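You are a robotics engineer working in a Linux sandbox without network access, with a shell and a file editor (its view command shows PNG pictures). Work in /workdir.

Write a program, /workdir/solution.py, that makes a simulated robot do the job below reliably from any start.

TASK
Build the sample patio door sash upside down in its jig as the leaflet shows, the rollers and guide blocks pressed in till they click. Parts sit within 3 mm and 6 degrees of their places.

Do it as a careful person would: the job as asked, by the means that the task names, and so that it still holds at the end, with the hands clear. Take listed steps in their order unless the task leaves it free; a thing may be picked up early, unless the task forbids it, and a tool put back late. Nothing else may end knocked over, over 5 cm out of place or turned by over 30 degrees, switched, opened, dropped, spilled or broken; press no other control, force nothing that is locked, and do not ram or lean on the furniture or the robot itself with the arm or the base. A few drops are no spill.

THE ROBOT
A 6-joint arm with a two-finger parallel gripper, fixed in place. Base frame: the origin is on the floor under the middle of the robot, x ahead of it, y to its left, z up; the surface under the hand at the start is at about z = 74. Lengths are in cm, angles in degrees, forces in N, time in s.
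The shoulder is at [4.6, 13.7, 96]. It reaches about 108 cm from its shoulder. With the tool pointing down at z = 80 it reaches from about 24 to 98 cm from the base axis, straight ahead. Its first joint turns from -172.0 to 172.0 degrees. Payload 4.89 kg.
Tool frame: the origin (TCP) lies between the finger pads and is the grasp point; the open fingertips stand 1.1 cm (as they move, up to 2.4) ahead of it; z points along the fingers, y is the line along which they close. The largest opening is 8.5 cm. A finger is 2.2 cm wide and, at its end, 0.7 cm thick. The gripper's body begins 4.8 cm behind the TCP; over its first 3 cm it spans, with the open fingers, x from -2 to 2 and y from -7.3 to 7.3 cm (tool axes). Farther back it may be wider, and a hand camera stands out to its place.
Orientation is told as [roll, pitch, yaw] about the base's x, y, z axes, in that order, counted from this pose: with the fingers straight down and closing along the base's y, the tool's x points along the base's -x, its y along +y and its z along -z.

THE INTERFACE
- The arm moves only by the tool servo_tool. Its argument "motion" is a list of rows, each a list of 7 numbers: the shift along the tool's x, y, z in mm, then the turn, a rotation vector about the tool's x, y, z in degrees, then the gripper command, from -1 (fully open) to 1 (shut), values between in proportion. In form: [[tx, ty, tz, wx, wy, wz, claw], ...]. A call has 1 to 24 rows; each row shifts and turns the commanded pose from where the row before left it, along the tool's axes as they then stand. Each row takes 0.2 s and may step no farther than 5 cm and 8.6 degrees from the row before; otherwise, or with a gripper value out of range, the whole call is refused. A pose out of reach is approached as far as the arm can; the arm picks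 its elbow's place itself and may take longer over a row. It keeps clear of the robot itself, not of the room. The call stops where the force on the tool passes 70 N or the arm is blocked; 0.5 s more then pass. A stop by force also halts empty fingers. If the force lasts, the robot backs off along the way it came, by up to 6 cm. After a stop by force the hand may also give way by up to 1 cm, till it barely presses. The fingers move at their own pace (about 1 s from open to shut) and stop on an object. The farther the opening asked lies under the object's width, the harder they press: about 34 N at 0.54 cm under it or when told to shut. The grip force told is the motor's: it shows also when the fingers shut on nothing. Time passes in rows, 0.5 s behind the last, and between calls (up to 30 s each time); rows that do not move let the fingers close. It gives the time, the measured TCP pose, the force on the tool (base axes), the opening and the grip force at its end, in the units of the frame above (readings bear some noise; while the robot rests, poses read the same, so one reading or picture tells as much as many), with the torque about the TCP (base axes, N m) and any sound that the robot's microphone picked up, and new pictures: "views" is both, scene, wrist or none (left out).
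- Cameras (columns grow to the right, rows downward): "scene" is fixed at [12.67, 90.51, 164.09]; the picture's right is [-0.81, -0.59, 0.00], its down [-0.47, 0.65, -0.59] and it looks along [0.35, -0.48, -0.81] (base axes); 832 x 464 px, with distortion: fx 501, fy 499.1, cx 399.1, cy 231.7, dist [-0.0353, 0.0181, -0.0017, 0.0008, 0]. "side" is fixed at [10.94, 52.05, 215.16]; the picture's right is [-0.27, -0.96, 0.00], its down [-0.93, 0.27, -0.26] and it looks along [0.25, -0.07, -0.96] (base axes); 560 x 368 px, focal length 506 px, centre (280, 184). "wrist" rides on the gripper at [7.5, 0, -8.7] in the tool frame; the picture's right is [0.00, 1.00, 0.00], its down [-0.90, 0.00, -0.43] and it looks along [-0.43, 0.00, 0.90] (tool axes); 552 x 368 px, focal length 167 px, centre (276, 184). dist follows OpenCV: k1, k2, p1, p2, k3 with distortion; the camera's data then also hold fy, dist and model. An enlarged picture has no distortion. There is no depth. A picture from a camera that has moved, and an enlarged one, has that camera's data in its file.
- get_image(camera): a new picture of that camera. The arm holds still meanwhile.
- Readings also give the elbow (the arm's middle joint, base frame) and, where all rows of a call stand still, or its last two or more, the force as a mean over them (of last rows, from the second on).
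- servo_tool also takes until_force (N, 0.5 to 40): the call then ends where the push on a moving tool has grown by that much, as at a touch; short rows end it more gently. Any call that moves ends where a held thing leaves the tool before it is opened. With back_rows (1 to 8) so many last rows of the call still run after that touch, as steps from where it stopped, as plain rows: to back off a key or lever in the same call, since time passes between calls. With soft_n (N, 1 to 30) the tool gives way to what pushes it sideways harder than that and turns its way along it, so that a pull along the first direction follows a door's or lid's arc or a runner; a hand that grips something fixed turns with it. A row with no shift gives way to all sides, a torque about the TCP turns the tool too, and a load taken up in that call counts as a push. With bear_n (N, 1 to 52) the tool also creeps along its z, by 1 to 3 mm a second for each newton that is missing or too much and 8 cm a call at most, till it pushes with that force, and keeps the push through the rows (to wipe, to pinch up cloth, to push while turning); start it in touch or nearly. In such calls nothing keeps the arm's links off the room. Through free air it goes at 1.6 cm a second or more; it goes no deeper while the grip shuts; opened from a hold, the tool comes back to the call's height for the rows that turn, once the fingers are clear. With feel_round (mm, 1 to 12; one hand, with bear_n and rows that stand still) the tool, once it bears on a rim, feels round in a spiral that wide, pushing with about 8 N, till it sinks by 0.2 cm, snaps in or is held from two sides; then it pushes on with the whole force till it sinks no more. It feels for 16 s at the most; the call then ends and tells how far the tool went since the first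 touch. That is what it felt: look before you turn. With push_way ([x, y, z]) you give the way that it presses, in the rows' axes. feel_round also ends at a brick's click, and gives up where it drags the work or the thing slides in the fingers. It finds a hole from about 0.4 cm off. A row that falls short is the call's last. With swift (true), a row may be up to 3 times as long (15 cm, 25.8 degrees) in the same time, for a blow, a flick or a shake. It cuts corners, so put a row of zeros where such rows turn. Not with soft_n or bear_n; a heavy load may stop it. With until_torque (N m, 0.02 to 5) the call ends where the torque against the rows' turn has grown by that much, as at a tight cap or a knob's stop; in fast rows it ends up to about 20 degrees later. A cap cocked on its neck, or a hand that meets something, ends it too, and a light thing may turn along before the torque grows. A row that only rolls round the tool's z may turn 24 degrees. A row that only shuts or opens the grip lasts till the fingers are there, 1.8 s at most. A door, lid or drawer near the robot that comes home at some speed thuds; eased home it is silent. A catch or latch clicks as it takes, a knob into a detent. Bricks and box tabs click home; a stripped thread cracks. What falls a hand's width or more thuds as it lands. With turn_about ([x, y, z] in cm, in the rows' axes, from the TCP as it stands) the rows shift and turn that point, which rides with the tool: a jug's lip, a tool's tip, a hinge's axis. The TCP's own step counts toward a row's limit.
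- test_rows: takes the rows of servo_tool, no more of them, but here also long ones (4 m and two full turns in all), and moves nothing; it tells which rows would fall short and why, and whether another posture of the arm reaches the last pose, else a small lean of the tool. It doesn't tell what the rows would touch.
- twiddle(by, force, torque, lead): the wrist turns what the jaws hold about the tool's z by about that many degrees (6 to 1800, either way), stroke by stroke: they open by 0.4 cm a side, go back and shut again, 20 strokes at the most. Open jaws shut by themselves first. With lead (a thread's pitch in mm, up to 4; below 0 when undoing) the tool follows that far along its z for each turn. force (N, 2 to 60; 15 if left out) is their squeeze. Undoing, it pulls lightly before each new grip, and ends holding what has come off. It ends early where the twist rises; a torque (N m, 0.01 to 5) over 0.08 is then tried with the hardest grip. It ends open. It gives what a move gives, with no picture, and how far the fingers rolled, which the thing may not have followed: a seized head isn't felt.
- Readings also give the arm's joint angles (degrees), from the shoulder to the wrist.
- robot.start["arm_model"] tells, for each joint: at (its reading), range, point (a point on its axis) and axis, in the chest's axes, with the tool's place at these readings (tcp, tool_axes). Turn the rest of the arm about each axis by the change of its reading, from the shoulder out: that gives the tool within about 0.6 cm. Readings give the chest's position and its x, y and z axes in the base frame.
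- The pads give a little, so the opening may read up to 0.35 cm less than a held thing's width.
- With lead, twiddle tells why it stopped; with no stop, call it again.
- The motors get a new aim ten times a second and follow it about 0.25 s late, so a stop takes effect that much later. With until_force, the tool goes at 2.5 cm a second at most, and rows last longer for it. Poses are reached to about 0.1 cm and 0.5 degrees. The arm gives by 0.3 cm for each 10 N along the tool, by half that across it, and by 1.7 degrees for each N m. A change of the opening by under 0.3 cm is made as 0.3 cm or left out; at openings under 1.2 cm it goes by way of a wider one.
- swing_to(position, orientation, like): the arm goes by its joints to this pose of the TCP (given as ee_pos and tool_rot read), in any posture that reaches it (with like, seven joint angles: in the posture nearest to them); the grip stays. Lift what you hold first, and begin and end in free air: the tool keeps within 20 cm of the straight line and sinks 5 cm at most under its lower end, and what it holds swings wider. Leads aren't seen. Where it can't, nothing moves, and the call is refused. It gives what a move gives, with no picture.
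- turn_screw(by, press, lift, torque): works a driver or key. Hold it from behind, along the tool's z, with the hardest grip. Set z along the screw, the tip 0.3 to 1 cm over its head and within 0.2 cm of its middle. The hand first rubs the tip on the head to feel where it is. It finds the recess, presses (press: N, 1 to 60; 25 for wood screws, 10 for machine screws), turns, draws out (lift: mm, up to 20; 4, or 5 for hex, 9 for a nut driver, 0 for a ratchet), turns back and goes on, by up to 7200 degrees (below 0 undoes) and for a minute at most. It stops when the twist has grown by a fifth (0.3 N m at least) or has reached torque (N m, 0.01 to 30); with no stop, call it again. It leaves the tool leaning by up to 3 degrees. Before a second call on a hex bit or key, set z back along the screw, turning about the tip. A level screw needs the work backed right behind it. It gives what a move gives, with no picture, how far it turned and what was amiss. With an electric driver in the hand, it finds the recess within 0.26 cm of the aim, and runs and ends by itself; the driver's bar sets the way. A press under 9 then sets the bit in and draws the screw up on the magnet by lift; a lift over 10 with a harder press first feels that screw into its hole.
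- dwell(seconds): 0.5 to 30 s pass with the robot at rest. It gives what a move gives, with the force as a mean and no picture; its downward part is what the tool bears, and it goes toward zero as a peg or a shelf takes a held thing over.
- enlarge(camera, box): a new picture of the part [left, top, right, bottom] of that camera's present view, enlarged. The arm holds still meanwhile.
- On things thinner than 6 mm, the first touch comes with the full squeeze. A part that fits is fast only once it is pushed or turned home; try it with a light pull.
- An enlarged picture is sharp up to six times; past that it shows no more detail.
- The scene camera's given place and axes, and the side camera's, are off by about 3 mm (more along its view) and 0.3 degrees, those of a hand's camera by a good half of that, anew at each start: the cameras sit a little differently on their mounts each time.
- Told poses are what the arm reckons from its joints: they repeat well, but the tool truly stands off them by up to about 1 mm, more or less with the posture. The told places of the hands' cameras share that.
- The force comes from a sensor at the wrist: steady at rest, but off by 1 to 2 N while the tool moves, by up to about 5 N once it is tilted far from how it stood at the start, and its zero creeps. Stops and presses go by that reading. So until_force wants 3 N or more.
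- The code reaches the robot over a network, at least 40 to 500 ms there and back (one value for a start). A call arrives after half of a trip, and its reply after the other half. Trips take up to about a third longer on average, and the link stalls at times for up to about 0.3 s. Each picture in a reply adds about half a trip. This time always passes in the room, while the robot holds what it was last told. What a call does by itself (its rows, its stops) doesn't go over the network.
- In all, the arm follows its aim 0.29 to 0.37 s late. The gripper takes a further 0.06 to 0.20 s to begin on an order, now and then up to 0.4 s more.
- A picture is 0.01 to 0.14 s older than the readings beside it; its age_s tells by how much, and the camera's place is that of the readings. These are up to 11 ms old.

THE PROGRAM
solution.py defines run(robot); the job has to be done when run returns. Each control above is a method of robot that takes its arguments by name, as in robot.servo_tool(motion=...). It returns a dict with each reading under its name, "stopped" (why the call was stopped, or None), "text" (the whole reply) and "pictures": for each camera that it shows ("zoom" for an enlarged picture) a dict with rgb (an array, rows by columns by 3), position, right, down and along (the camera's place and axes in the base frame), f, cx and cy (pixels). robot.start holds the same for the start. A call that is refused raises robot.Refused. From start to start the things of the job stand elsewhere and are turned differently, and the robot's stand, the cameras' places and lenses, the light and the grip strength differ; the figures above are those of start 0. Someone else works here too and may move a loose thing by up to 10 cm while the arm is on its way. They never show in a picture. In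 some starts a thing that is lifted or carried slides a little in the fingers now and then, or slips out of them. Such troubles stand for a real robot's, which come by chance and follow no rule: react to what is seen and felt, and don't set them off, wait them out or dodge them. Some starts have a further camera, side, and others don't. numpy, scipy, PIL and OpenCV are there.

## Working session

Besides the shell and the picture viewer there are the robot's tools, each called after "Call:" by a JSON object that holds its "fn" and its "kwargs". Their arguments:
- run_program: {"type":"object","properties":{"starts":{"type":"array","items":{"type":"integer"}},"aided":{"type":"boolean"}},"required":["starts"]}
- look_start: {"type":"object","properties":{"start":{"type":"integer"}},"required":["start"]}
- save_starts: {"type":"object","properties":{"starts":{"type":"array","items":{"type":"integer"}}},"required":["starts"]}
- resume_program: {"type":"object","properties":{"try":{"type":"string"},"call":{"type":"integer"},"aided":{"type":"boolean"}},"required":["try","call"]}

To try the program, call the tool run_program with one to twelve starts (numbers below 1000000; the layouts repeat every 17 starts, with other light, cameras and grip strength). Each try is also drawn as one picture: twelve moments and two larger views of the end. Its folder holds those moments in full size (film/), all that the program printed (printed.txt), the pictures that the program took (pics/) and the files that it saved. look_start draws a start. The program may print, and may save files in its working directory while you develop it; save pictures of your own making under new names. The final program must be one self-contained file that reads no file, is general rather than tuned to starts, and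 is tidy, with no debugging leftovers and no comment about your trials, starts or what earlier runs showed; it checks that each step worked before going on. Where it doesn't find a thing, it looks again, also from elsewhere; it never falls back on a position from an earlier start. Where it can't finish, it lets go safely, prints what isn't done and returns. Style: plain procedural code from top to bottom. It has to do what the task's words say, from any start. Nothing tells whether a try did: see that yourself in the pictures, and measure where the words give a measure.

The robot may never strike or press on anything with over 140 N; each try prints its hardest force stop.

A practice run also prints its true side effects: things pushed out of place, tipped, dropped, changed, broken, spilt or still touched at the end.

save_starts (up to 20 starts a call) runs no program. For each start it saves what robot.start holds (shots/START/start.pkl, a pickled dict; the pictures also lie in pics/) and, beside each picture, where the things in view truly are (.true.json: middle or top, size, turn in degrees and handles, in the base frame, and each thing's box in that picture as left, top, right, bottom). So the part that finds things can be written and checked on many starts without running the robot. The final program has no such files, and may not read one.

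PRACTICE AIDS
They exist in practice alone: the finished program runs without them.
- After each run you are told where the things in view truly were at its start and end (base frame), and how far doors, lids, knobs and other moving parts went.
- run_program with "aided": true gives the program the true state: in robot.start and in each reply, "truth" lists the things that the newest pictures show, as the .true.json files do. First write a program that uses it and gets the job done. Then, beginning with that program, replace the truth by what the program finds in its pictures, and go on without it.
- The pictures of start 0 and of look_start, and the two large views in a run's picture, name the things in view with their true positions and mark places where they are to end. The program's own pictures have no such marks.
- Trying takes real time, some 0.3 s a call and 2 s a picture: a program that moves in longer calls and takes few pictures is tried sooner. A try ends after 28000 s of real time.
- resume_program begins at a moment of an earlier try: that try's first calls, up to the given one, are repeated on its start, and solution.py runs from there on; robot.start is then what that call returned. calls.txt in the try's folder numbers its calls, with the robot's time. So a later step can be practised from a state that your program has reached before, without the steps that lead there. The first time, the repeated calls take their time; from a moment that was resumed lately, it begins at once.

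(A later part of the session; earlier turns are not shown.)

```bash
cd /workdir && cat src/d_survey.py src/e_grasp.py
```

```text
# ---------------------------------------------------------------- finding the bench

BENCH_DEPTH, BENCH_WIDTH = 48, 84
BENCH_TINT = np.array([0.05, -0.2])


def tints(image):
    """Brightness, red over green and blue over green, all as logarithms."""
    logs = np.log(image + 10)
    return np.stack([logs.mean(-1), logs[..., 0] - logs[..., 1], logs[..., 2] - logs[..., 1]], -1)


def grid(pose, half_x, half_y, cell):
    x, y = np.meshgrid(*[np.arange(-half + cell / 2, half, cell) for half in (half_x, half_y)], indexing='ij')
    return apply(pose, np.stack([x, y, 0 * x], -1))


def find_bench(view):
    """The pose of the middle of the beige bench top; its x points to the wall."""
    outline = np.zeros((BENCH_DEPTH + 8, BENCH_WIDTH + 8), 'f4')
    outline[4:-4, 4:-4] = 1
    front, sides = np.zeros_like(outline), np.zeros_like(outline)
    front[3:5, 4:-4] = 0.5 / BENCH_WIDTH
    sides[4:-4, [3, 4, -5, -4]] = 0.25 / BENCH_DEPTH
    patch = outline / outline.sum() - 0.5 * (1 - outline) / (1 - outline).sum()
    best = (-np.inf, None)
    for yaw in range(-15, 16, 3):
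        points = grid(frame((60, 0, world.top), (0, 0, yaw)), 70, 120, 1)
        seen = tints(sample(view.image, project(view, points)))
        beige = np.nan_to_num(np.exp(-(((seen[..., 1:] - BENCH_TINT) / 0.11) ** 2).sum(-1) / 2)).astype('f4')
        steps = [np.minimum(np.nan_to_num(norm(np.gradient(seen, axis=k), axis=-1)), 0.15).astype('f4') for k in (0, 1)]
        score = cv2.filter2D(beige, -1, patch) + cv2.filter2D(steps[0], -1, 2 * front) + cv2.filter2D(steps[1], -1, 2 * sides)
        if score.max() > best[0]:
            best = (score.max(), frame(points.reshape(-1, 3)[score.argmax()] - [0.5, 0.5, 0], (0, 0, yaw)))
    note('bench', float(best[0]), show(best[1]))  #DEV
    return best[1]


def keep_out_around(bench):
    """The wall, and the room that things on the neighbouring benches may take up."""
    back, side = BENCH_DEPTH / 2, BENCH_WIDTH / 2
    boxes = [box((back - 0.5, back + 40), (-200, 200), (-70, 150))]
    for sign in (-1, 1):
        boxes += [box((-back, back), sign * np.array([side + 2.5, side + 60]), (0, 11)),
                  box((4, back), sign * np.array([side + 6, side + 60]), (0, 33))]
    return bench @ np.array(boxes)


def looking(eye, target, yaw):
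    """The tool pose with the camera at eye and the fingers parallel to its line of sight to the target."""
    sight = unit(target - eye)
    lean = unit(np.cross([0, 0, -1], sight)) * np.degrees(np.arccos(-sight[2]))
    return frame(eye, lean) @ turned(z=yaw) @ POINTING_DOWN @ frame(-NOMINAL_MOUNT[:3, 3])


def usable(poses, carried, around, margin):
    joints, reached = joints_for(poses)
    boxes = arm_boxes(joints[reached], carried)
    reached[reached] = (clearance(boxes, around) > margin) & (lowest(boxes) > world.top + margin)
    return reached


def look_from(eye, target, yaw, zoom=1.75):
    """A picture of the target from the nearest spot to eye that the arm can get to, or None."""
    inward = unit((arm.shoulder - eye) * [1, 1, 0])
    shifts = sorted((inward * back + [0, 0, up] for back in range(0, 40, 3) for up in range(0, 20, 3)), key=norm)
    poses = np.array([looking(eye + shift, target, yaw) for shift in shifts])
    for pose in poses[usable(poses, carried_boxes(), obstacles(), 2.5)][:3]:
        if route(arm.aim, pose, carried_boxes(), obstacles()):
            travel(pose)
            return photo(zoom, target if zoom > 1.75 else None)
    return None


def survey_views(shift=0):
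    """Pictures of the whole bench from a row of spots before it and a row above it."""
    spots = [(-25, -28), (6, -30), (6, -6), (-25, -4), (-25, 20), (5, 18), (2, 38), (-25, 40)]
    ends = apply(world.bench, [(0, -30, 0), (0, 30, 0)])
    if norm(ends - arm.aim[:3, 3], axis=1).argmin():
        spots.reverse()
    views = [look_from(apply(world.bench, (x + shift, y - shift, 42)), apply(world.bench, (-5, 0.8 * y, 0)), 0) for x, y in spots]
    views = [view for view in views if view]
    for view in views:
        view.colours = colour_maps(view)
    return views


def calibrate(views):
    """Finds how the hand's camera really sits, from pictures of the jig with the hand turned different ways."""
    middle = world.jig.pose[:3, 3]
    extra = [look_from(middle + [0, 0, 28], middle, yaw) for yaw in (-100, -15, 70, 155)]
    views = views + [view for view in extra if view]
    solids = [blockers(view, world.jig) for view in views]

    def guess(values):
        return frame(values[:3], values[3:6]), world.jig.pose @ frame(values[6:9], (0, 0, values[9]))

    def layout(values):
        error, pose = guess(values)
        return [(view, view.told @ error, JIG.shape, pose, s) for view, s in zip(views, solids)]

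    values, fits = fit_edges(layout, [0.06] * 3 + [0.1] * 3 + [1, 1, 0.03, 3], (0.5, 0.35, 0.25, 0.15, 0.1, 0.1))
    note('calibration', values, float(fits.mean()))  #DEV
    arm.mount_error, world.jig.pose = guess(values)


# ---------------------------------------------------------------- finding things on the bench

CELL = 0.25
FLAT = (1, 1, 0, 0, 0, 8)


def ramp(values, low, high):
    return np.clip((values - low) / (high - low), 0, 1)


def against_bench(view):
    """The tints of a view, less those of the bare bench nearby."""
    seen = tints(cv2.GaussianBlur(view.image, (0, 0), 0.8))
    on_bench = sample(seen, project(view, grid(world.bench, 23, 41, 0.5))).reshape(-1, 3)
    on_bench = on_bench[norm(on_bench[:, 1:] - BENCH_TINT, axis=1) < 0.2]
    seen -= np.median(on_bench if len(on_bench) > 50 else seen.reshape(-1, 3), 0)
    for _ in range(2):
        small = seen[2::4, 2::4]
        bare = np.exp(-((small / [0.25, 0.035, 0.05]) ** 2).sum(-1, keepdims=True)).astype('f4')
        drift = cv2.GaussianBlur(small * bare, (0, 0), 10) / (cv2.GaussianBlur(bare, (0, 0), 10)[..., None] + 0.02)
        seen -= cv2.resize(drift, seen.shape[1::-1])
    return seen


def colour_maps(view):
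    """For each colour, how well a pixel goes with it: 1 if it has it, 0 on the bench, 0.4 on other things."""
    light, red, blue = against_bench(view).transpose(2, 0, 1)
    dark = ramp(3 * (red + blue) - light, 0.5, 0.75) * ramp(light, -0.25, -0.4)
    neutral = ramp(blue - red / 2, 0.05, 0.11)
    silver = neutral * ramp(light, -0.75, -0.55)
    maps = dict(dark=dark, silver=silver, white=silver * ramp(light, -0.3, -0.05), grey=silver * ramp(light, 0.2, 0),
                wood=ramp(red - blue, 0.12, 0.22) * ramp(light, -1.1, -0.8))
    other = 0.4 * np.max([neutral, *maps.values()], 0)
    return {colour: np.maximum(share, other).astype('f4') for colour, share in maps.items()}


def covered(view, things):
    """The pixels that the things and the fingers take up."""
    mask = np.zeros(view.image.shape[:2], 'u1')
    corners = np.array(list(itertools.product((-1, 1), repeat=3)))
    boxes = [t.pose @ b for t in things for b in t.kind.opaque]
    for some_box in boxes + list(view.tool @ hand_boxes(view.opening)[4:]):
        pixels = np.clip(project(view, apply(some_box, corners)), -9000, 9000)
        cv2.fillConvexPoly(mask, cv2.convexHull(np.round(pixels).astype('i4')), 1)
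    return cv2.dilate(mask, np.ones((3, 3))) > 0


def colour_slice(views, maps, height):
    """How well all views agree on a colour, over a plane at some height above the bench."""
    points = grid(raised(world.bench, height), BENCH_DEPTH / 2 + 3, BENCH_WIDTH / 2 + 9, CELL)
    corners = points[[0, 0, -1, -1], [0, -1, 0, -1]]
    cells = np.array([[0, 0], [1, 0], [0, 1], [1, 1]]) * (np.array(points.shape[1::-1]) - 1)
    logs = []
    for view, share in zip(views, maps):
        camera = camera_of(view)
        lens = np.array([[view.focal[0], 0, view.centre[0]], [0, view.focal[1], view.centre[1]], [0, 0, 1]])
        warp = np.linalg.lstsq(np.c_[cells, np.ones(4)], apply(inv(camera), corners) @ lens.T, rcond=None)[0].T
        logs.append(np.log(0.08 + cv2.warpPerspective(share, warp, points.shape[1::-1], borderValue=np.nan,
                                                      flags=cv2.INTER_LINEAR | cv2.WARP_INVERSE_MAP)))
    count = np.isfinite(logs).sum(0)
    return np.where(count > 0, np.exp((np.nansum(logs, 0) + 0.5 * np.log(0.3)) / (count + 0.5)) - 0.08, 0).astype('f4')


def rectangles_in(plane, half, yaws, wanted, open_sides=(0, 1, 2, 3)):
    """Where rectangles of a size stand out from a slice: (score, pose on the bench), best first."""
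    span = int(norm(plane.shape)) + 1
    inner = np.maximum(np.round((np.array(half) - 0.2) / CELL).astype(int), 1)
    near = inner + 3
    far = near + 3
    strips = [(near[0], far[0], -inner[1], inner[1]), (-far[0], -near[0], -inner[1], inner[1]),
              (-inner[0], inner[0], near[1], far[1]), (-inner[0], inner[0], -far[1], -near[1])]
    peaks, edge = [], far.max()
    for yaw in yaws:
        warp = cv2.getRotationMatrix2D((span / 2 - 0.5, span / 2 - 0.5), yaw, 1)
        warp[:, 2] += np.array(plane.shape[::-1]) / 2 - span / 2
        sums = cv2.integral(np.pad(cv2.warpAffine(plane, warp, (span, span), flags=cv2.INTER_LINEAR | cv2.WARP_INVERSE_MAP), edge),
                            sdepth=cv2.CV_32F)

        def mean(top, bottom, left, right):
            a, b, c, d = (sums[edge + i:edge + i + span, edge + j:edge + j + span] for i in (top, bottom) for j in (left, right))
            return (a - b - c + d) / ((bottom - top) * (right - left))

        sides = np.array([mean(*strips[k]) for k in open_sides])
        score = mean(-inner[0], inner[0], -inner[1], inner[1]) - 0.5 * (sides.max(0) + sides.mean(0))
        for _ in range(wanted):
            _, best, _, (column, row) = cv2.minMaxLoc(score)
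            cv2.circle(score, (column, row), int(max(inner.min() * 2, inner.max(), 6)), -1, -1)
            peaks.append((best, world.bench @ turned(z=yaw) @ frame(np.array([row - span / 2, column - span / 2, 0]) * CELL)))
    chosen = []
    for score, pose in sorted(peaks, key=lambda peak: -peak[0]):
        if score > 0.15 and all(norm(pose[:3, 3] - other[:3, 3]) > max(min(half), 0.5 * max(half), 1.5) for _, other in chosen):
            chosen.append((score, pose))
    return chosen[:wanted]


def same_pose(kind, a, b, distance=0.5, angle=10):
    return any(np.all(np.array(apart(a, b @ turn)) < (distance, angle)) for turn in kind.alike)


def resting_ways(kind):
    """Turns that bring each axis of a thing up, leaving out those that make no difference."""
    if kind in (JIG, HOLDER):
        return [turned()]
    return [turned(), turned(x=90), turned(y=90)][:2 if kind.half[0] == kind.half[1] else 3]


def standing(kind, way, foot):
    """The pose of a thing that stands in a way on a spot."""
    return foot @ frame((0, 0, np.abs(way[2, :3]) @ kind.half)) @ way


def flips(kind, pose):
    """The different poses in which a thing takes up the same room."""
    middle = frame(kind.bulk[:3, 3])
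    poses = [pose]
    for turn in [] if kind in (JIG, HOLDER) else [turned(x=180), turned(y=180), turned(z=180)]:
        other = pose @ middle @ turn @ inv(middle)
        if abs(other[2, 3] - pose[2, 3]) < 0.5 and not any(same_pose(kind, other, p) for p in poses):
            poses.append(other)
    return poses


def colour_at(point, colour, views):
    shares = [sample(view.colours[colour], project(view, point)[None, None])[0, 0] for view in views]
    return np.mean([share for share in shares if np.isfinite(share)] or [0])


def best_fit(thing, poses, views, spread, reaches):
    """The best fit of a thing from several first guesses, whichever way round it is."""
    def worth(fit):
        wheel = colour_at(apply(fit.pose, (0, 0, 1.2)), 'wood', views) if thing.kind is ROLLER else 1
        return fit.evidence - abs(fit.evidence) * 0.7 * (1 - wheel)

    rough = max((fit_pose(thing, pose, views, spread, reaches[:-1]) for pose in poses), key=lambda fit: fit.evidence)
    return max((fit_pose(thing, pose, views, spread, reaches[1:]) for pose in flips(thing.kind, rough.pose)), key=worth)


def candidates(kind, way, views, masks, wanted):
    """Things of a kind that may be resting in a way, each with a merit."""
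    in_holder = kind is PANE and way[2, 2] > 0.5
    floor = frame((0, 0, 0.8 if in_holder else 0))
    bulk = standing(kind, way, floor) @ kind.bulk
    half = extent(bulk)
    maps = [np.where(mask, np.nan, view.colours[kind.colour]) for view, mask in zip(views, masks)]
    plane = colour_slice(views, maps, bulk[2, 3] + half[2] - 0.15)
    period = 90 if half[0] == half[1] else 180
    spots = rectangles_in(plane, half[:2], np.arange(0, period, np.clip(np.degrees(0.4 / half[:2].max()), 2, 12)), wanted)
    if kind is HOLDER:
        spots += [(0.6, level(t.pose, world.top)) for t in world.things if t.kind is PANE and not t.built]
    if half[:2].max() < 1.3 * half[:2].min() < 3:
        nudges = [turned(z=yaw) for yaw in range(0, period, 30)]
    else:
        nudges = [frame(np.eye(3)[half[:2].argmin()] * shift) for shift in (0, -0.45, 0.45)]
    found = []
    for score, spot in spots:
        thing = Record(kind=kind, built=False)
        poses = [standing(kind, way, spot @ floor @ nudge @ frame(bulk[:3, 3] * [-1, -1, 0])) for nudge in nudges]
        fit = best_fit(thing, poses, views, (1, 1, 0, 2, 2, 8) if in_holder else FLAT, (0.6, 0.35, 0.2))
        thing.pose, thing.quality, thing.merit, thing.views = fit.pose, fit.quality, score * fit.quality ** 2, views
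        found.append(thing)
    return found


def missing(kind):
    return dict((k.name, count) for k, count in STOCK)[kind.name] - sum(t.kind is kind for t in world.things)


def search(kinds, views):
    """Adds to the known things those of the kinds that the views show."""
    for _ in range(2):
        masks = [covered(view, world.things) for view in views]
        found = [thing for kind in kinds if missing(kind) for way in resting_ways(kind)
                 for thing in candidates(kind, way, views, masks, missing(kind) + 1)]
        count = len(world.things)
        for thing in sorted(found, key=lambda t: -t.merit):
            taken = [t.pose @ t.kind.boxes for t in world.things if {t.kind.name, thing.kind.name} != {PANE.name, HOLDER.name}]
            free = clearance((thing.pose @ thing.kind.boxes)[None], np.concatenate(taken))[0] > -0.3
            if free and thing.merit > .04: note('   cand', thing.kind.name, show(thing.pose), float(thing.quality), float(thing.merit), missing(thing.kind))  #DEV
            if free and missing(thing.kind) and thing.quality > 0.42 and thing.merit > 0.08:
                world.things.append(thing)
        if len(world.things) == count:
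            break


def find_leaflet(views):
    plane = colour_slice(views, [view.colours['silver'] for view in views], 0.5)
    leaflet = Record(kind=LEAFLET, built=False, merit=0)
    for score, spot in rectangles_in(plane, (1.5, 21), np.arange(-30, 31, 2), 4, open_sides=(1, 3)):
        fit = fit_pose(leaflet, spot @ frame((-1.5, 0, 0)), views, FLAT, (1.5, 1, 0.6, 0.3))
        if abs(apply(inv(world.bench), fit.pose[:3, 3])[0]) < BENCH_DEPTH / 2 - 5 and score * fit.quality > leaflet.merit:
            leaflet.pose, leaflet.merit = fit.pose, score * fit.quality
    if leaflet.merit < 0.1:
        raise Trouble('the leaflet was not found')
    world.things.append(leaflet)


# ---------------------------------------------------------------- choosing a grip

def handles_of(kind):
    """The blocks of a part that the pads can pinch, and spots on it to aim them at."""
    if kind is ROLLER:
        return [kind.bulk, box((-1.2, 1.2), (-0.42, 0.42), (0.45, 1.7))], [(0, 0, z) for z in (-0.7, 0, 1.2)]
    if kind is GUIDE:
        return [box((-1.1, 1.1), (-1.1, 1.1), (0.1, 0.9)), box((-0.68, 0.68), (-0.68, 0.68), (-1.1, 0.1))], [(0, 0, 0.5)]
    if kind is SEAL:
        return [box((-1.8, 1.8), (-0.7, 0.7), (-1.2, 0)), box((-1.67, 1.67), (-0.57, 0.57), (0, 1))], [(0, 0, -0.6), (0, 0, 0.6)]
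    ends = np.array([-1, 1]) * (kind.half[2] - 1)
    if kind is PANE:
        return [kind.bulk], [(x, 0, 0.9 * z) for x in (-6, -3, 0, 3, 6) for z in ends] + [(-7.2, 0, 0), (7.2, 0, 0)]
    if kind in (HEAD_RAIL, ROLLER_RAIL):
        return [kind.bulk], [(x, 0, z) for x in (-3, 0, 3) for z in ends]
    return [kind.bulk], [(0, 0, z) for z in (*ends, *ends / 2, 0)]


def grips_of(kind):
    """The ways to hold a part: tool poses in its frame, with width, middle of the contact and a cost."""
    blocks, spots = handles_of(kind)
    pad = grid(frame((0, 0, -1.8), (90, 0, 0)), 1.1, 1.8, 0.2).reshape(-1, 3)
    grips = []
    for axis, across in enumerate((turned(z=90), turned(), turned(x=90))):
        if kind.half[axis] > 3 or (axis == 2 and kind not in (HEAD_RAIL, ROLLER_RAIL)):
            continue
        for spot, angle, depth in itertools.product(spots, range(0, 360, 15), (-0.3, 0, 0.3, 0.6, 0.9, 1.2)):
            tips = frame(spot * (1 - np.eye(3)[axis])) @ across @ turned(y=angle) @ frame((0, 0, depth))
            points = apply(tips, pad)
            widths = np.max([(np.abs(np.delete(apply(inv(b), points), axis, 1)) < 1).all(1) * 2 * b[axis, axis] for b in blocks], 0)
            touching = points[widths > max(widths.max() - 0.05, 0)]
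            area = 0.04 * len(touching)
            tool = tips @ frame((0, 0, -fingertip(widths.max())))
            if area > 0.7 and clearance((tool @ hand_boxes(widths.max())[:4])[None], kind.boxes)[0] > 1:
                grips += [(tool @ turn, widths.max(), touching.mean(0), 2.5 / area + 0.1 * widths.max()) for turn in HALF_TURN]
    tools, widths, contacts, costs = map(np.array, zip(*grips))
    return Record(tools=tools, widths=widths, contacts=contacts, costs=costs)


def standoff(kind, pose, tool, width):
    """The tool drawn back along its fingers till they are clear of a part."""
    rise = (pose[2, 3] + np.abs(pose[2, :3]) @ kind.half + 2.5) - (tool[..., 2, 3] + fingertip(width) * tool[..., 2, 2])
    back = tool.copy()
    back[..., :3, 3] -= tool[..., :3, 2] * np.clip(rise / np.maximum(-tool[..., 2, 2], 0.5), 4, 9)[..., None]
    return back


def grip_costs(thing, pose, grips, rise, play):
    """What speaks against each grip on a part at a pose: lean, tight room, leverage and a poor view.

    rise is how far the part goes straight up from there, play how much wider the fingers open.
    """
    tools = pose @ grips.tools
    lean = np.degrees(np.arccos(np.clip(-tools[:, 2, 2], -1, 1)))
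    sight = unit(pose[:3, 3] - (tools @ NOMINAL_MOUNT)[:, :3, 3])
    costs = (lean / 30) ** 1.5 + 1.2 * (1 + sight[:, 2]) + 0.6 * norm((grips.contacts @ pose[:3, :3].T)[:, :2], axis=1)
    costs[lean > 77] = np.inf
    exact = [t for t in others(thing) if t.built or t.kind is HOLDER]
    tight, loose = np.concatenate([t.pose @ t.kind.boxes for t in exact]), obstacles(thing, *exact)
    back = standoff(thing.kind, pose, tools, grips.widths)
    middle = tools.copy()
    middle[:, :3, 3] = (tools + back)[:, :3, 3] / 2
    widths, which = np.unique(grips.widths, return_inverse=True)
    gaps = np.full((2, len(tools)), 1.5)
    for poses, extra in ((tools, 0), (tools, play), (middle, play), (back, play), (frame((0, 0, rise)) @ tools, 0)):
        joints, reached = joints_for(poses)
        costs[~reached] = np.inf
        left = np.isfinite(costs)
        boxes = arm_boxes(joints[left], np.array([hand_boxes(min(w + extra, FULL_OPENING)) for w in widths])[which[left]])
        gaps[:, left] = np.minimum(gaps[:, left], [np.minimum(clearance(boxes, tight, 1.5), lowest(boxes) - world.top),
                                                   clearance(boxes, loose, 1.5)])
        costs[(gaps[0] < 0.13) | (gaps[1] < 0.2)] = np.inf
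        costs[left] += 0.02 * np.maximum(35 - joints[left, 2], 0)
    return costs + 3 * np.maximum(0.4 - gaps[0], 0) + 2 * (1.5 - gaps[1]) ** 2


def some_of(grips, chosen):
    return Record(**{name: values[chosen] for name, values in vars(grips).items()})


def transfers(thing, pose, goals):
    """Ways to take a part from a pose to one of the goals, best first. A goal is (pose, rise, cost)."""
    options = []
    for play in (2.0, 1.0):
        costs = thing.kind.grips.costs + grip_costs(thing, pose, thing.kind.grips, lift_of(thing), play) + 2 * (2 - play)
        chosen = np.nonzero(np.isfinite(costs))[0]
        options += [(costs[k], k, play) for k in chosen]
    if not options:
        return []
    taking, chosen, plays = map(np.array, zip(*options))
    chosen, first = np.unique(chosen[np.argsort(taking)], return_index=True)
    taking, plays = np.sort(taking)[first], plays[np.argsort(taking)][first]
    grips = some_of(thing.kind.grips, chosen)
    before = joints_for(pose @ grips.tools)[0]
    plans = []
    for goal, rise, extra in goals:
        swing = np.abs(joints_for(goal @ grips.tools)[0] - before).max(1) + np.abs(before - joints_for(arm.aim)[0]).max(1)
        costs = taking + grip_costs(thing, goal, grips, rise, 1.2) + extra + 0.002 * swing
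        plans += [Record(cost=costs[k], grip=some_of(grips, k), play=plays[k], goal=goal, rise=rise)
                  for k in np.argsort(costs)[:4] if np.isfinite(costs[k])]
    return sorted(plans, key=lambda plan: plan.cost)


def lift_of(thing):
    return 3.0 if thing.kind is PANE else 1.5


def first_with_a_way(thing, plans):
    """The first plan for which the arm has a clear way to the part, and with it to the goal."""
    for plan in plans[:12]:
        tool, width = plan.grip.tools, plan.grip.widths
        loaded = np.concatenate([hand_boxes(width), inv(tool) @ thing.kind.boxes])
        if (route(arm.aim, standoff(thing.kind, thing.pose, thing.pose @ tool, width), hand_boxes(min(width + plan.play, FULL_OPENING)), obstacles())
                and route(raised(thing.pose, lift_of(thing)) @ tool, raised(plan.goal, plan.rise) @ tool, loaded, obstacles(thing))):
            return plan
    return None
```

```bash
cd /workdir && cat src/f_task.py dev/hooks.py dev/build.py dev/m_common.py dev/m_a.py dev/lib.py
```

```text
# ---------------------------------------------------------------- handling parts

def survey(shift=0):
    """Looks over the bench, forgets the loose things that have gone and finds those that are missing."""
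    views = survey_views(shift)
    for thing in world.things:
        if not thing.built and thing.kind is not LEAFLET:
            fit = fit_pose(thing, thing.pose, views, FLAT, (0.3, 0.2))
            thing.pose, thing.quality, thing.views = fit.pose, fit.quality, views
    world.things = [t for t in world.things if t.built or t.kind is LEAFLET or t.quality > 0.5]
    search_all(views)


def search_all(views):
    for kinds in ([HEAD_RAIL, ROLLER_RAIL, PANE, STILE], [HOLDER], [PEG, ROLLER, GUIDE, SEAL]):
        search(kinds, views)


def pick(thing, plan):
    grip = plan.grip
    set_opening(grip.widths + plan.play)
    travel(standoff(thing.kind, thing.pose, thing.pose @ grip.tools, grip.widths))
    settle(arm.aim)
    view = photo()
    arm.aim = view.tool
    fit = fit_pose(thing, thing.pose, [view], FLAT, (0.4, 0.25, 0.15))
    note('look', thing.kind.name, show(fit.pose), float(fit.quality), 'shift', np.array(apart(fit.pose, thing.pose)), versus(thing, fit.pose))  #DEV
    if fit.quality < 0.45 or not same_pose(thing.kind, fit.pose, thing.pose, 0.7, 12):
        raise Trouble(f'the {thing.kind.name} is not where it was')
    thing.pose = fit.pose
    tool = thing.pose @ grip.tools
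    if not (settle(standoff(thing.kind, thing.pose, tool, grip.widths)) and move(tool, step=0.5, until_force=8)):
        raise Trouble(f'the fingers met something on their way to the {thing.kind.name}')
    set_opening(0)
    if abs(arm.opening - grip.widths) > 0.35:
        raise Trouble(f'the fingers did not get the {thing.kind.name}')
    arm.load, arm.hold, arm.contact = thing, inv(grip.tools), apply(inv(grip.tools), grip.contacts)
    if not move(raised(arm.aim, lift_of(thing)), step=0.75):
        raise Trouble(f'the {thing.kind.name} did not come up')


def measure_hold(view):
    """Finds how the part lies in the fingers now."""
    pivot = view.tool @ frame(arm.contact)
    fit = fit_pose(arm.load, arm.load.pose, [view], (0.1, 0.01, 0.05, 0.1, 0.5, 0.1), (0.4, 0.25, 0.12, 0.08), pivot)
    change = inv(pivot) @ fit.pose @ inv(arm.load.pose) @ pivot
    note('hold', change[:3, 3], turn_of(change), float(fit.quality), fit.count, versus(arm.load, fit.pose))  #DEV
    arm.load.pose, arm.hold = fit.pose, inv(view.tool) @ fit.pose


# ---------------------------------------------------------------- the steps of the leaflet

def step_of(name, kind, place, bases, depth, yaw=0):
    """place is the part's middle in the jig, bases what it goes into or onto, and depth how far."""
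    return Record(name=name, kind=kind, place=frame(place, (0, 0, yaw)), bases=bases, depth=depth)


STEPS = [
    step_of('head rail', HEAD_RAIL, (0, 0, 2.4), ['jig'], 1.65),
    step_of('first lower peg', PEG, (-SOCKET, 0, 4), ['head rail'], 2.5),
    step_of('second lower peg', PEG, (SOCKET, 0, 4), ['head rail'], 2.5),
    step_of('first stile', STILE, (-SOCKET, 0, 10), ['head rail'], 2.5),
    step_of('second stile', STILE, (SOCKET, 0, 10), ['head rail'], 2.5, 180),
    step_of('pane', PANE, (0, 0, 10), ['first stile', 'second stile'], 12.7),
    step_of('first upper peg', PEG, (-SOCKET, 0, 16), ['first stile'], 2.5),
    step_of('second upper peg', PEG, (SOCKET, 0, 16), ['second stile'], 2.5),
    step_of('roller rail', ROLLER_RAIL, (0, 0, 18.2), ['first stile', 'second stile'], 2.5),
    step_of('first roller', ROLLER, (-ROLLER_POCKET, 0, 19.95), ['roller rail'], 2.3),
    step_of('second roller', ROLLER, (ROLLER_POCKET, 0, 19.95), ['roller rail'], 2.3),
    step_of('first guide block', GUIDE, (-SOCKET, 0, 20.3), ['roller rail'], 1.2),
    step_of('second guide block', GUIDE, (SOCKET, 0, 20.3), ['roller rail'], 1.2),
    step_of('dust seal', SEAL, (0, 0, 20.4), ['roller rail'], 1.2),
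]


def goal_of(step):
    """Where a part belongs, going by where the things that take it really stand."""
    bases = [world.built[name] for name in step.bases]
    if len(bases) == 1:
        return bases[0].pose @ inv(bases[0].place) @ step.place
    ends = np.array([base.pose[:3, 3] for base in bases])
    yaw = np.degrees(np.arctan2(*(ends[1] - ends[0])[1::-1]))
    return frame(ends.mean(0) + [0, 0, step.place[2, 3] - bases[0].place[2, 3]], (0, 0, yaw))


def goals_of(step):
    """The goal in all its equal turns; a small part may also be let go when it is partly in."""
    shorts = [0] if step.kind not in (ROLLER, GUIDE, SEAL) else np.arange(0, step.depth - 0.55, 0.3)
    return [(raised(goal_of(step), short) @ turn, step.depth - short + 1, 1.5 * short)
            for turn in step.kind.alike for short in shorts]


def line_up(step, turn, height):
    """Measures the held part and what takes it, and brings the part over its place. Gives the tool's pose there."""
    settle(arm.aim)
    view = photo()
    arm.aim = view.tool
    measure_hold(view)
    for base in (world.built[name] for name in step.bases):
        fit = fit_pose(base, base.pose, [view], (0.03, 0.03, 0, 0, 0, 0.1), (0.25, 0.12, 0.08))
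        note('base', base.kind.name, (fit.pose - base.pose)[:3, 3], apart(fit.pose, base.pose)[1], float(fit.quality), fit.count, versus(base, fit.pose))  #DEV
        if fit.quality > 0.4:
            base.pose = fit.pose
    seat = goal_of(step) @ turn @ inv(arm.hold)
    settle(raised(seat, height))
    return seat


import time as _time, warnings; warnings.filterwarnings("ignore", "Gimbal")
np.set_printoptions(precision=2, suppress=True, linewidth=200)
_log = Record(f=None, t0=_time.process_time())
def note(*a):
    if _log.f is None: _log.f = open('o.txt', 'w', buffering=1)
    print('[%.0f]' % (_time.process_time() - _log.t0), *[('%.2f' % v if isinstance(v, float) else v) for v in a], file=_log.f)
def brief(r):
    ex = [l for l in r['text'].split('\n') if l.split(':')[0] not in ('time','ee_pos','tool_rot','ft_force','torque','gripper_width','gripper_force','joint angles','elbow','chest position','chest axes','mean force',"joints allow a turn about the tool's z of") and not l.startswith('stopped')]
    return 't%s %s %s F%s w%s %s %s' % (r['time'], r['ee_pos'], r['tool_rot'], r['ft_force'], r['gripper_width'], (r['stopped'] or '')[:90], ' '.join(ex))
def show(T):
    return '%s %s' % (np.round(T[:3, 3], 2), np.round(Rotation.from_matrix(T[:3, :3]).as_euler('xyz', degrees=True), 1))
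def keep(name, obj):
    import pickle; pickle.dump(obj, open(name + '.pkl', 'wb'))
_TN={'head rail':'head rail','corner peg':'corner peg','stile':'sash stile','pane':'acrylic pane','roller rail':'roller rail','dust seal':'dust seal','roller':'sash roller','guide block':'guide block','pane holder':'pane holder'}
def versus(thing, pose):
    c = [t for t in (getattr(world, 'truth', None) or []) if t['name'] == _TN.get(thing.kind.name)]
    if not c: return ''
    t = min(c, key=lambda t: norm(t['centre'] - pose[:3, 3]))
    return 'ERR %s yaw %.1f/%s tilt %.1f/%s' % (np.round(pose[:3, 3] - t['centre'], 2), np.degrees(np.arctan2(pose[1, 0], pose[0, 0])), t['yaw'], np.degrees(np.arccos(min(1, abs(pose[2, 2])))), t['tilt'])
import sys,glob,re
final='--final' in sys.argv; args=[a for a in sys.argv[1:] if not a.startswith('--')]
out='solution.py'
for a in sys.argv:
    if a.startswith('--out='): out=a[6:]
src=''.join(open(f).read() for f in sorted(glob.glob('/workdir/src/*.py')))
if final: src=''.join(l for l in src.splitlines(True) if not l.rstrip().endswith('#DEV'))
else: src+=open('/workdir/dev/hooks.py').read()+''.join('\n\n'+open(a).read() for a in args)
open('/workdir/'+out,'w').write(src); compile(src,out,'exec'); print(out,len(src.splitlines()),'lines')
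def begin(the_robot):
    global robot
    robot=the_robot; st=robot.start
    arm.reply=st; arm.claw=-1.; arm.opening=8.52; arm.load=None; arm.mount_error=np.eye(4); arm.shoulder=np.array([6,0,96.])
    arm.aim=view_of(st['pictures']['wrist'],True).tool
    world.top=74.; world.scene_error=np.eye(4); world.things=[]
    world.bench=find_bench(view_of(st['pictures']['scene'],False))
    world.keep_out=np.concatenate([keep_out_around(world.bench),world.bench@np.array([box((9,24),(-5,42),(0,15)),box((13,24),(-5,42),(0,31)),box((-24,24),(-42,42),(0,15))])])
    V=survey_views(); find_leaflet(V); search([JIG],V)
    world.jig=world.things[-1]; world.jig.built=True; world.jig.place=np.eye(4); world.built={'jig':world.jig}
    calibrate(V); world.top=world.jig.pose[2,3]; world.bench[2,3]=world.top
    search_all(V); world.keep_out=keep_out_around(world.bench)
    for kind,_ in STOCK[2:]: kind.grips=grips_of(kind)
    note('grips',[len(k.grips.tools) for k,_ in STOCK[2:]])
def simple_step(step,force=12):
    plans=sorted(((t,first_with_a_way(t,transfers(t,t.pose,goals_of(step)))) for t in world.things if t.kind is step.kind and not t.built),key=lambda p:p[1].cost if p[1] else 99)
    thing,plan=plans[0]
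    note('STEP',step.name,[p and round(p.cost,2) for _,p in plans],'pick',show(thing.pose@plan.grip.tools),'place',show(plan.goal@plan.grip.tools),plan.grip.widths)
    pick(thing,plan)
    travel(raised(plan.goal,plan.rise)@plan.grip.tools)
    turn=min(step.kind.alike,key=lambda t:apart(goal_of(step)@t,plan.goal)[1]); short=plan.goal[2,3]-goal_of(step)[2,3]
    seat=line_up(step,turn,step.depth+.5)
    return thing,plan,turn,short,seat
def finish_step(step,thing,plan,turn):
    arm.load=None; set_opening(plan.grip.widths+1.2); thing.pose=goal_of(step); thing.place=step.place; thing.built=True; world.built[step.name]=thing
    move(standoff(thing.kind,thing.pose,arm.aim,plan.grip.widths)); v=photo()
    fit=fit_pose(thing,thing.pose,[v],(.05,.05,.1,.3,.3,.5),(.4,.25,.12,.08)); note('placed',(fit.pose-thing.pose)[:3,3],turn_of(inv(thing.pose)@fit.pose),float(fit.quality),fit.count,versus(thing,fit.pose))
    thing.pose=fit_pose(thing,thing.pose,[v],(.05,.05,0,0,0,.5),(.3,.12,.08)).pose
def run(the_robot):
    begin(the_robot)
    for step in STEPS:
        for k in range(3):
            try:
                thing,plan,turn,short,seat=simple_step(step); break
            except Trouble as e:
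                note('TROUBLE',e); set_opening(6); move(raised(arm.aim,4)); survey()
        move(raised(seat,short-.3),step=.5 if step.kind is PANE else .25,until_force=10)
        miss=arm.reply['ee_pos'][2]-seat[2,3]; note('MISS',miss,'short',short)
        if miss>step.depth-.4: return
        finish_step(step,thing,plan,turn)
        if step.kind in (ROLLER,GUIDE,SEAL):
            set_opening(0); top=thing.pose@frame((0,0,step.kind.half[2]+fingertip(0)))@POINTING_DOWN
            P=np.array([raised(top,3)@t for t in HALF_TURN]); top=raised(P[np.abs(joints_for(P)[0][:,5]-joints_for(arm.aim)[0][0,5]).argmin()],-3)
            thing.pose=raised(thing.pose,short)
            travel(raised(top,short+2)); thing.pose=raised(thing.pose,-short)
            for f in (4,10,15):
                move(raised(top,-2),step=.15,until_force=f); note('PRESS',arm.reply['ee_pos'][2]-top[2,3])
            move(raised(top,5)); v=photo(); note('pressed',versus(thing,thing.pose))
import sys,glob,pickle,json,os
sys.path.insert(0,'/workdir/dev')
for _f in sorted(glob.glob('/workdir/src/*.py'))+['/workdir/dev/hooks.py']: exec(compile(open(_f).read(),_f,'exec'))
def note(*a): print(*[('%.2f' % v if isinstance(v, float) else v) for v in a])
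from mont import mont
arm.opening=8.52; arm.mount_error=np.eye(4); world.scene_error=np.eye(4); arm.shoulder=np.array([6,0,96.]); arm.load=None; world.top=74.
def load(f,on_hand=True,opening=8.52):
    p=json.load(open(f.replace('.png','.json'))); p['rgb']=cv2.imread(f)[...,::-1]; v=view_of(p,on_hand); v.opening=opening; return v
def start(s): return pickle.load(open(f'/workdir/shots/{s}/start.pkl','rb'))
def truth(s): return json.load(open(f'/workdir/shots/{s%17}/pics/000_scene.true.json'))['things']
def bgr(i): return np.ascontiguousarray(np.nan_to_num(i).clip(0,255).astype('u1')[...,::-1])
def zooms(d): return [load(f) for f in sorted(glob.glob(d+'/pics/*zoom.png')) if abs(json.load(open(f.replace('.png','.json')))['position'][2]-74)<62]
def drawbox(im,v,B,col=(0,0,255),k=1):
    C=np.array(list(itertools.product((-1,1),repeat=3)),float); uv=(project(v,apply(B,C))+.5)*k-.5
    for i in range(8):
        for j in range(i):
            if np.abs(C[i]-C[j]).sum()==2: cv2.line(im,tuple((uv[i]*16).astype(int)),tuple((uv[j]*16).astype(int)),col,1,cv2.LINE_AA,4)
def draw(v,items,k=2,crop=None,gain=1):
    im=cv2.resize(bgr(255*(v.image/255)**(1/gain)),None,fx=k,fy=k,interpolation=cv2.INTER_CUBIC); P=[]
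    for s,T in items:
        m=edge_profiles(v,camera_of(v),s,T,.1,[])
        if not m: continue
        for p,a in zip(m.pixels,m.across):
            t=a[::-1]*[1,-1]*1.2; P.append(p)
            cv2.line(im,*[tuple(np.round(((q+.5)*k-.5)*16).astype(int)) for q in (p-t,p+t)],(0,0,255),1,cv2.LINE_AA,4)
    if crop and P:
        lo=np.maximum((np.min(P,0)-crop)*k,0).astype(int); hi=((np.max(P,0)+crop)*k).astype(int); im=im[lo[1]:hi[1],lo[0]:hi[0]]
    return im
world.things=[]
STARTS=(17,1,2,3,5,6,9,11,12,13,32)
NAMES={'head rail':HEAD_RAIL,'corner peg':PEG,'sash stile':STILE,'acrylic pane':PANE,'roller rail':ROLLER_RAIL,'dust seal':SEAL,'sash roller':ROLLER,'guide block':GUIDE}
def true_things(s):
    out=[]
    for t in truth(s):
        if t['name'] in NAMES:
            k=NAMES[t['name']]; out.append(Record(kind=k,built=False,pose=frame(t['centre'],(0,0,t['yaw']))@(turned(x=90) if k is ROLLER else turned())))
    return out
```

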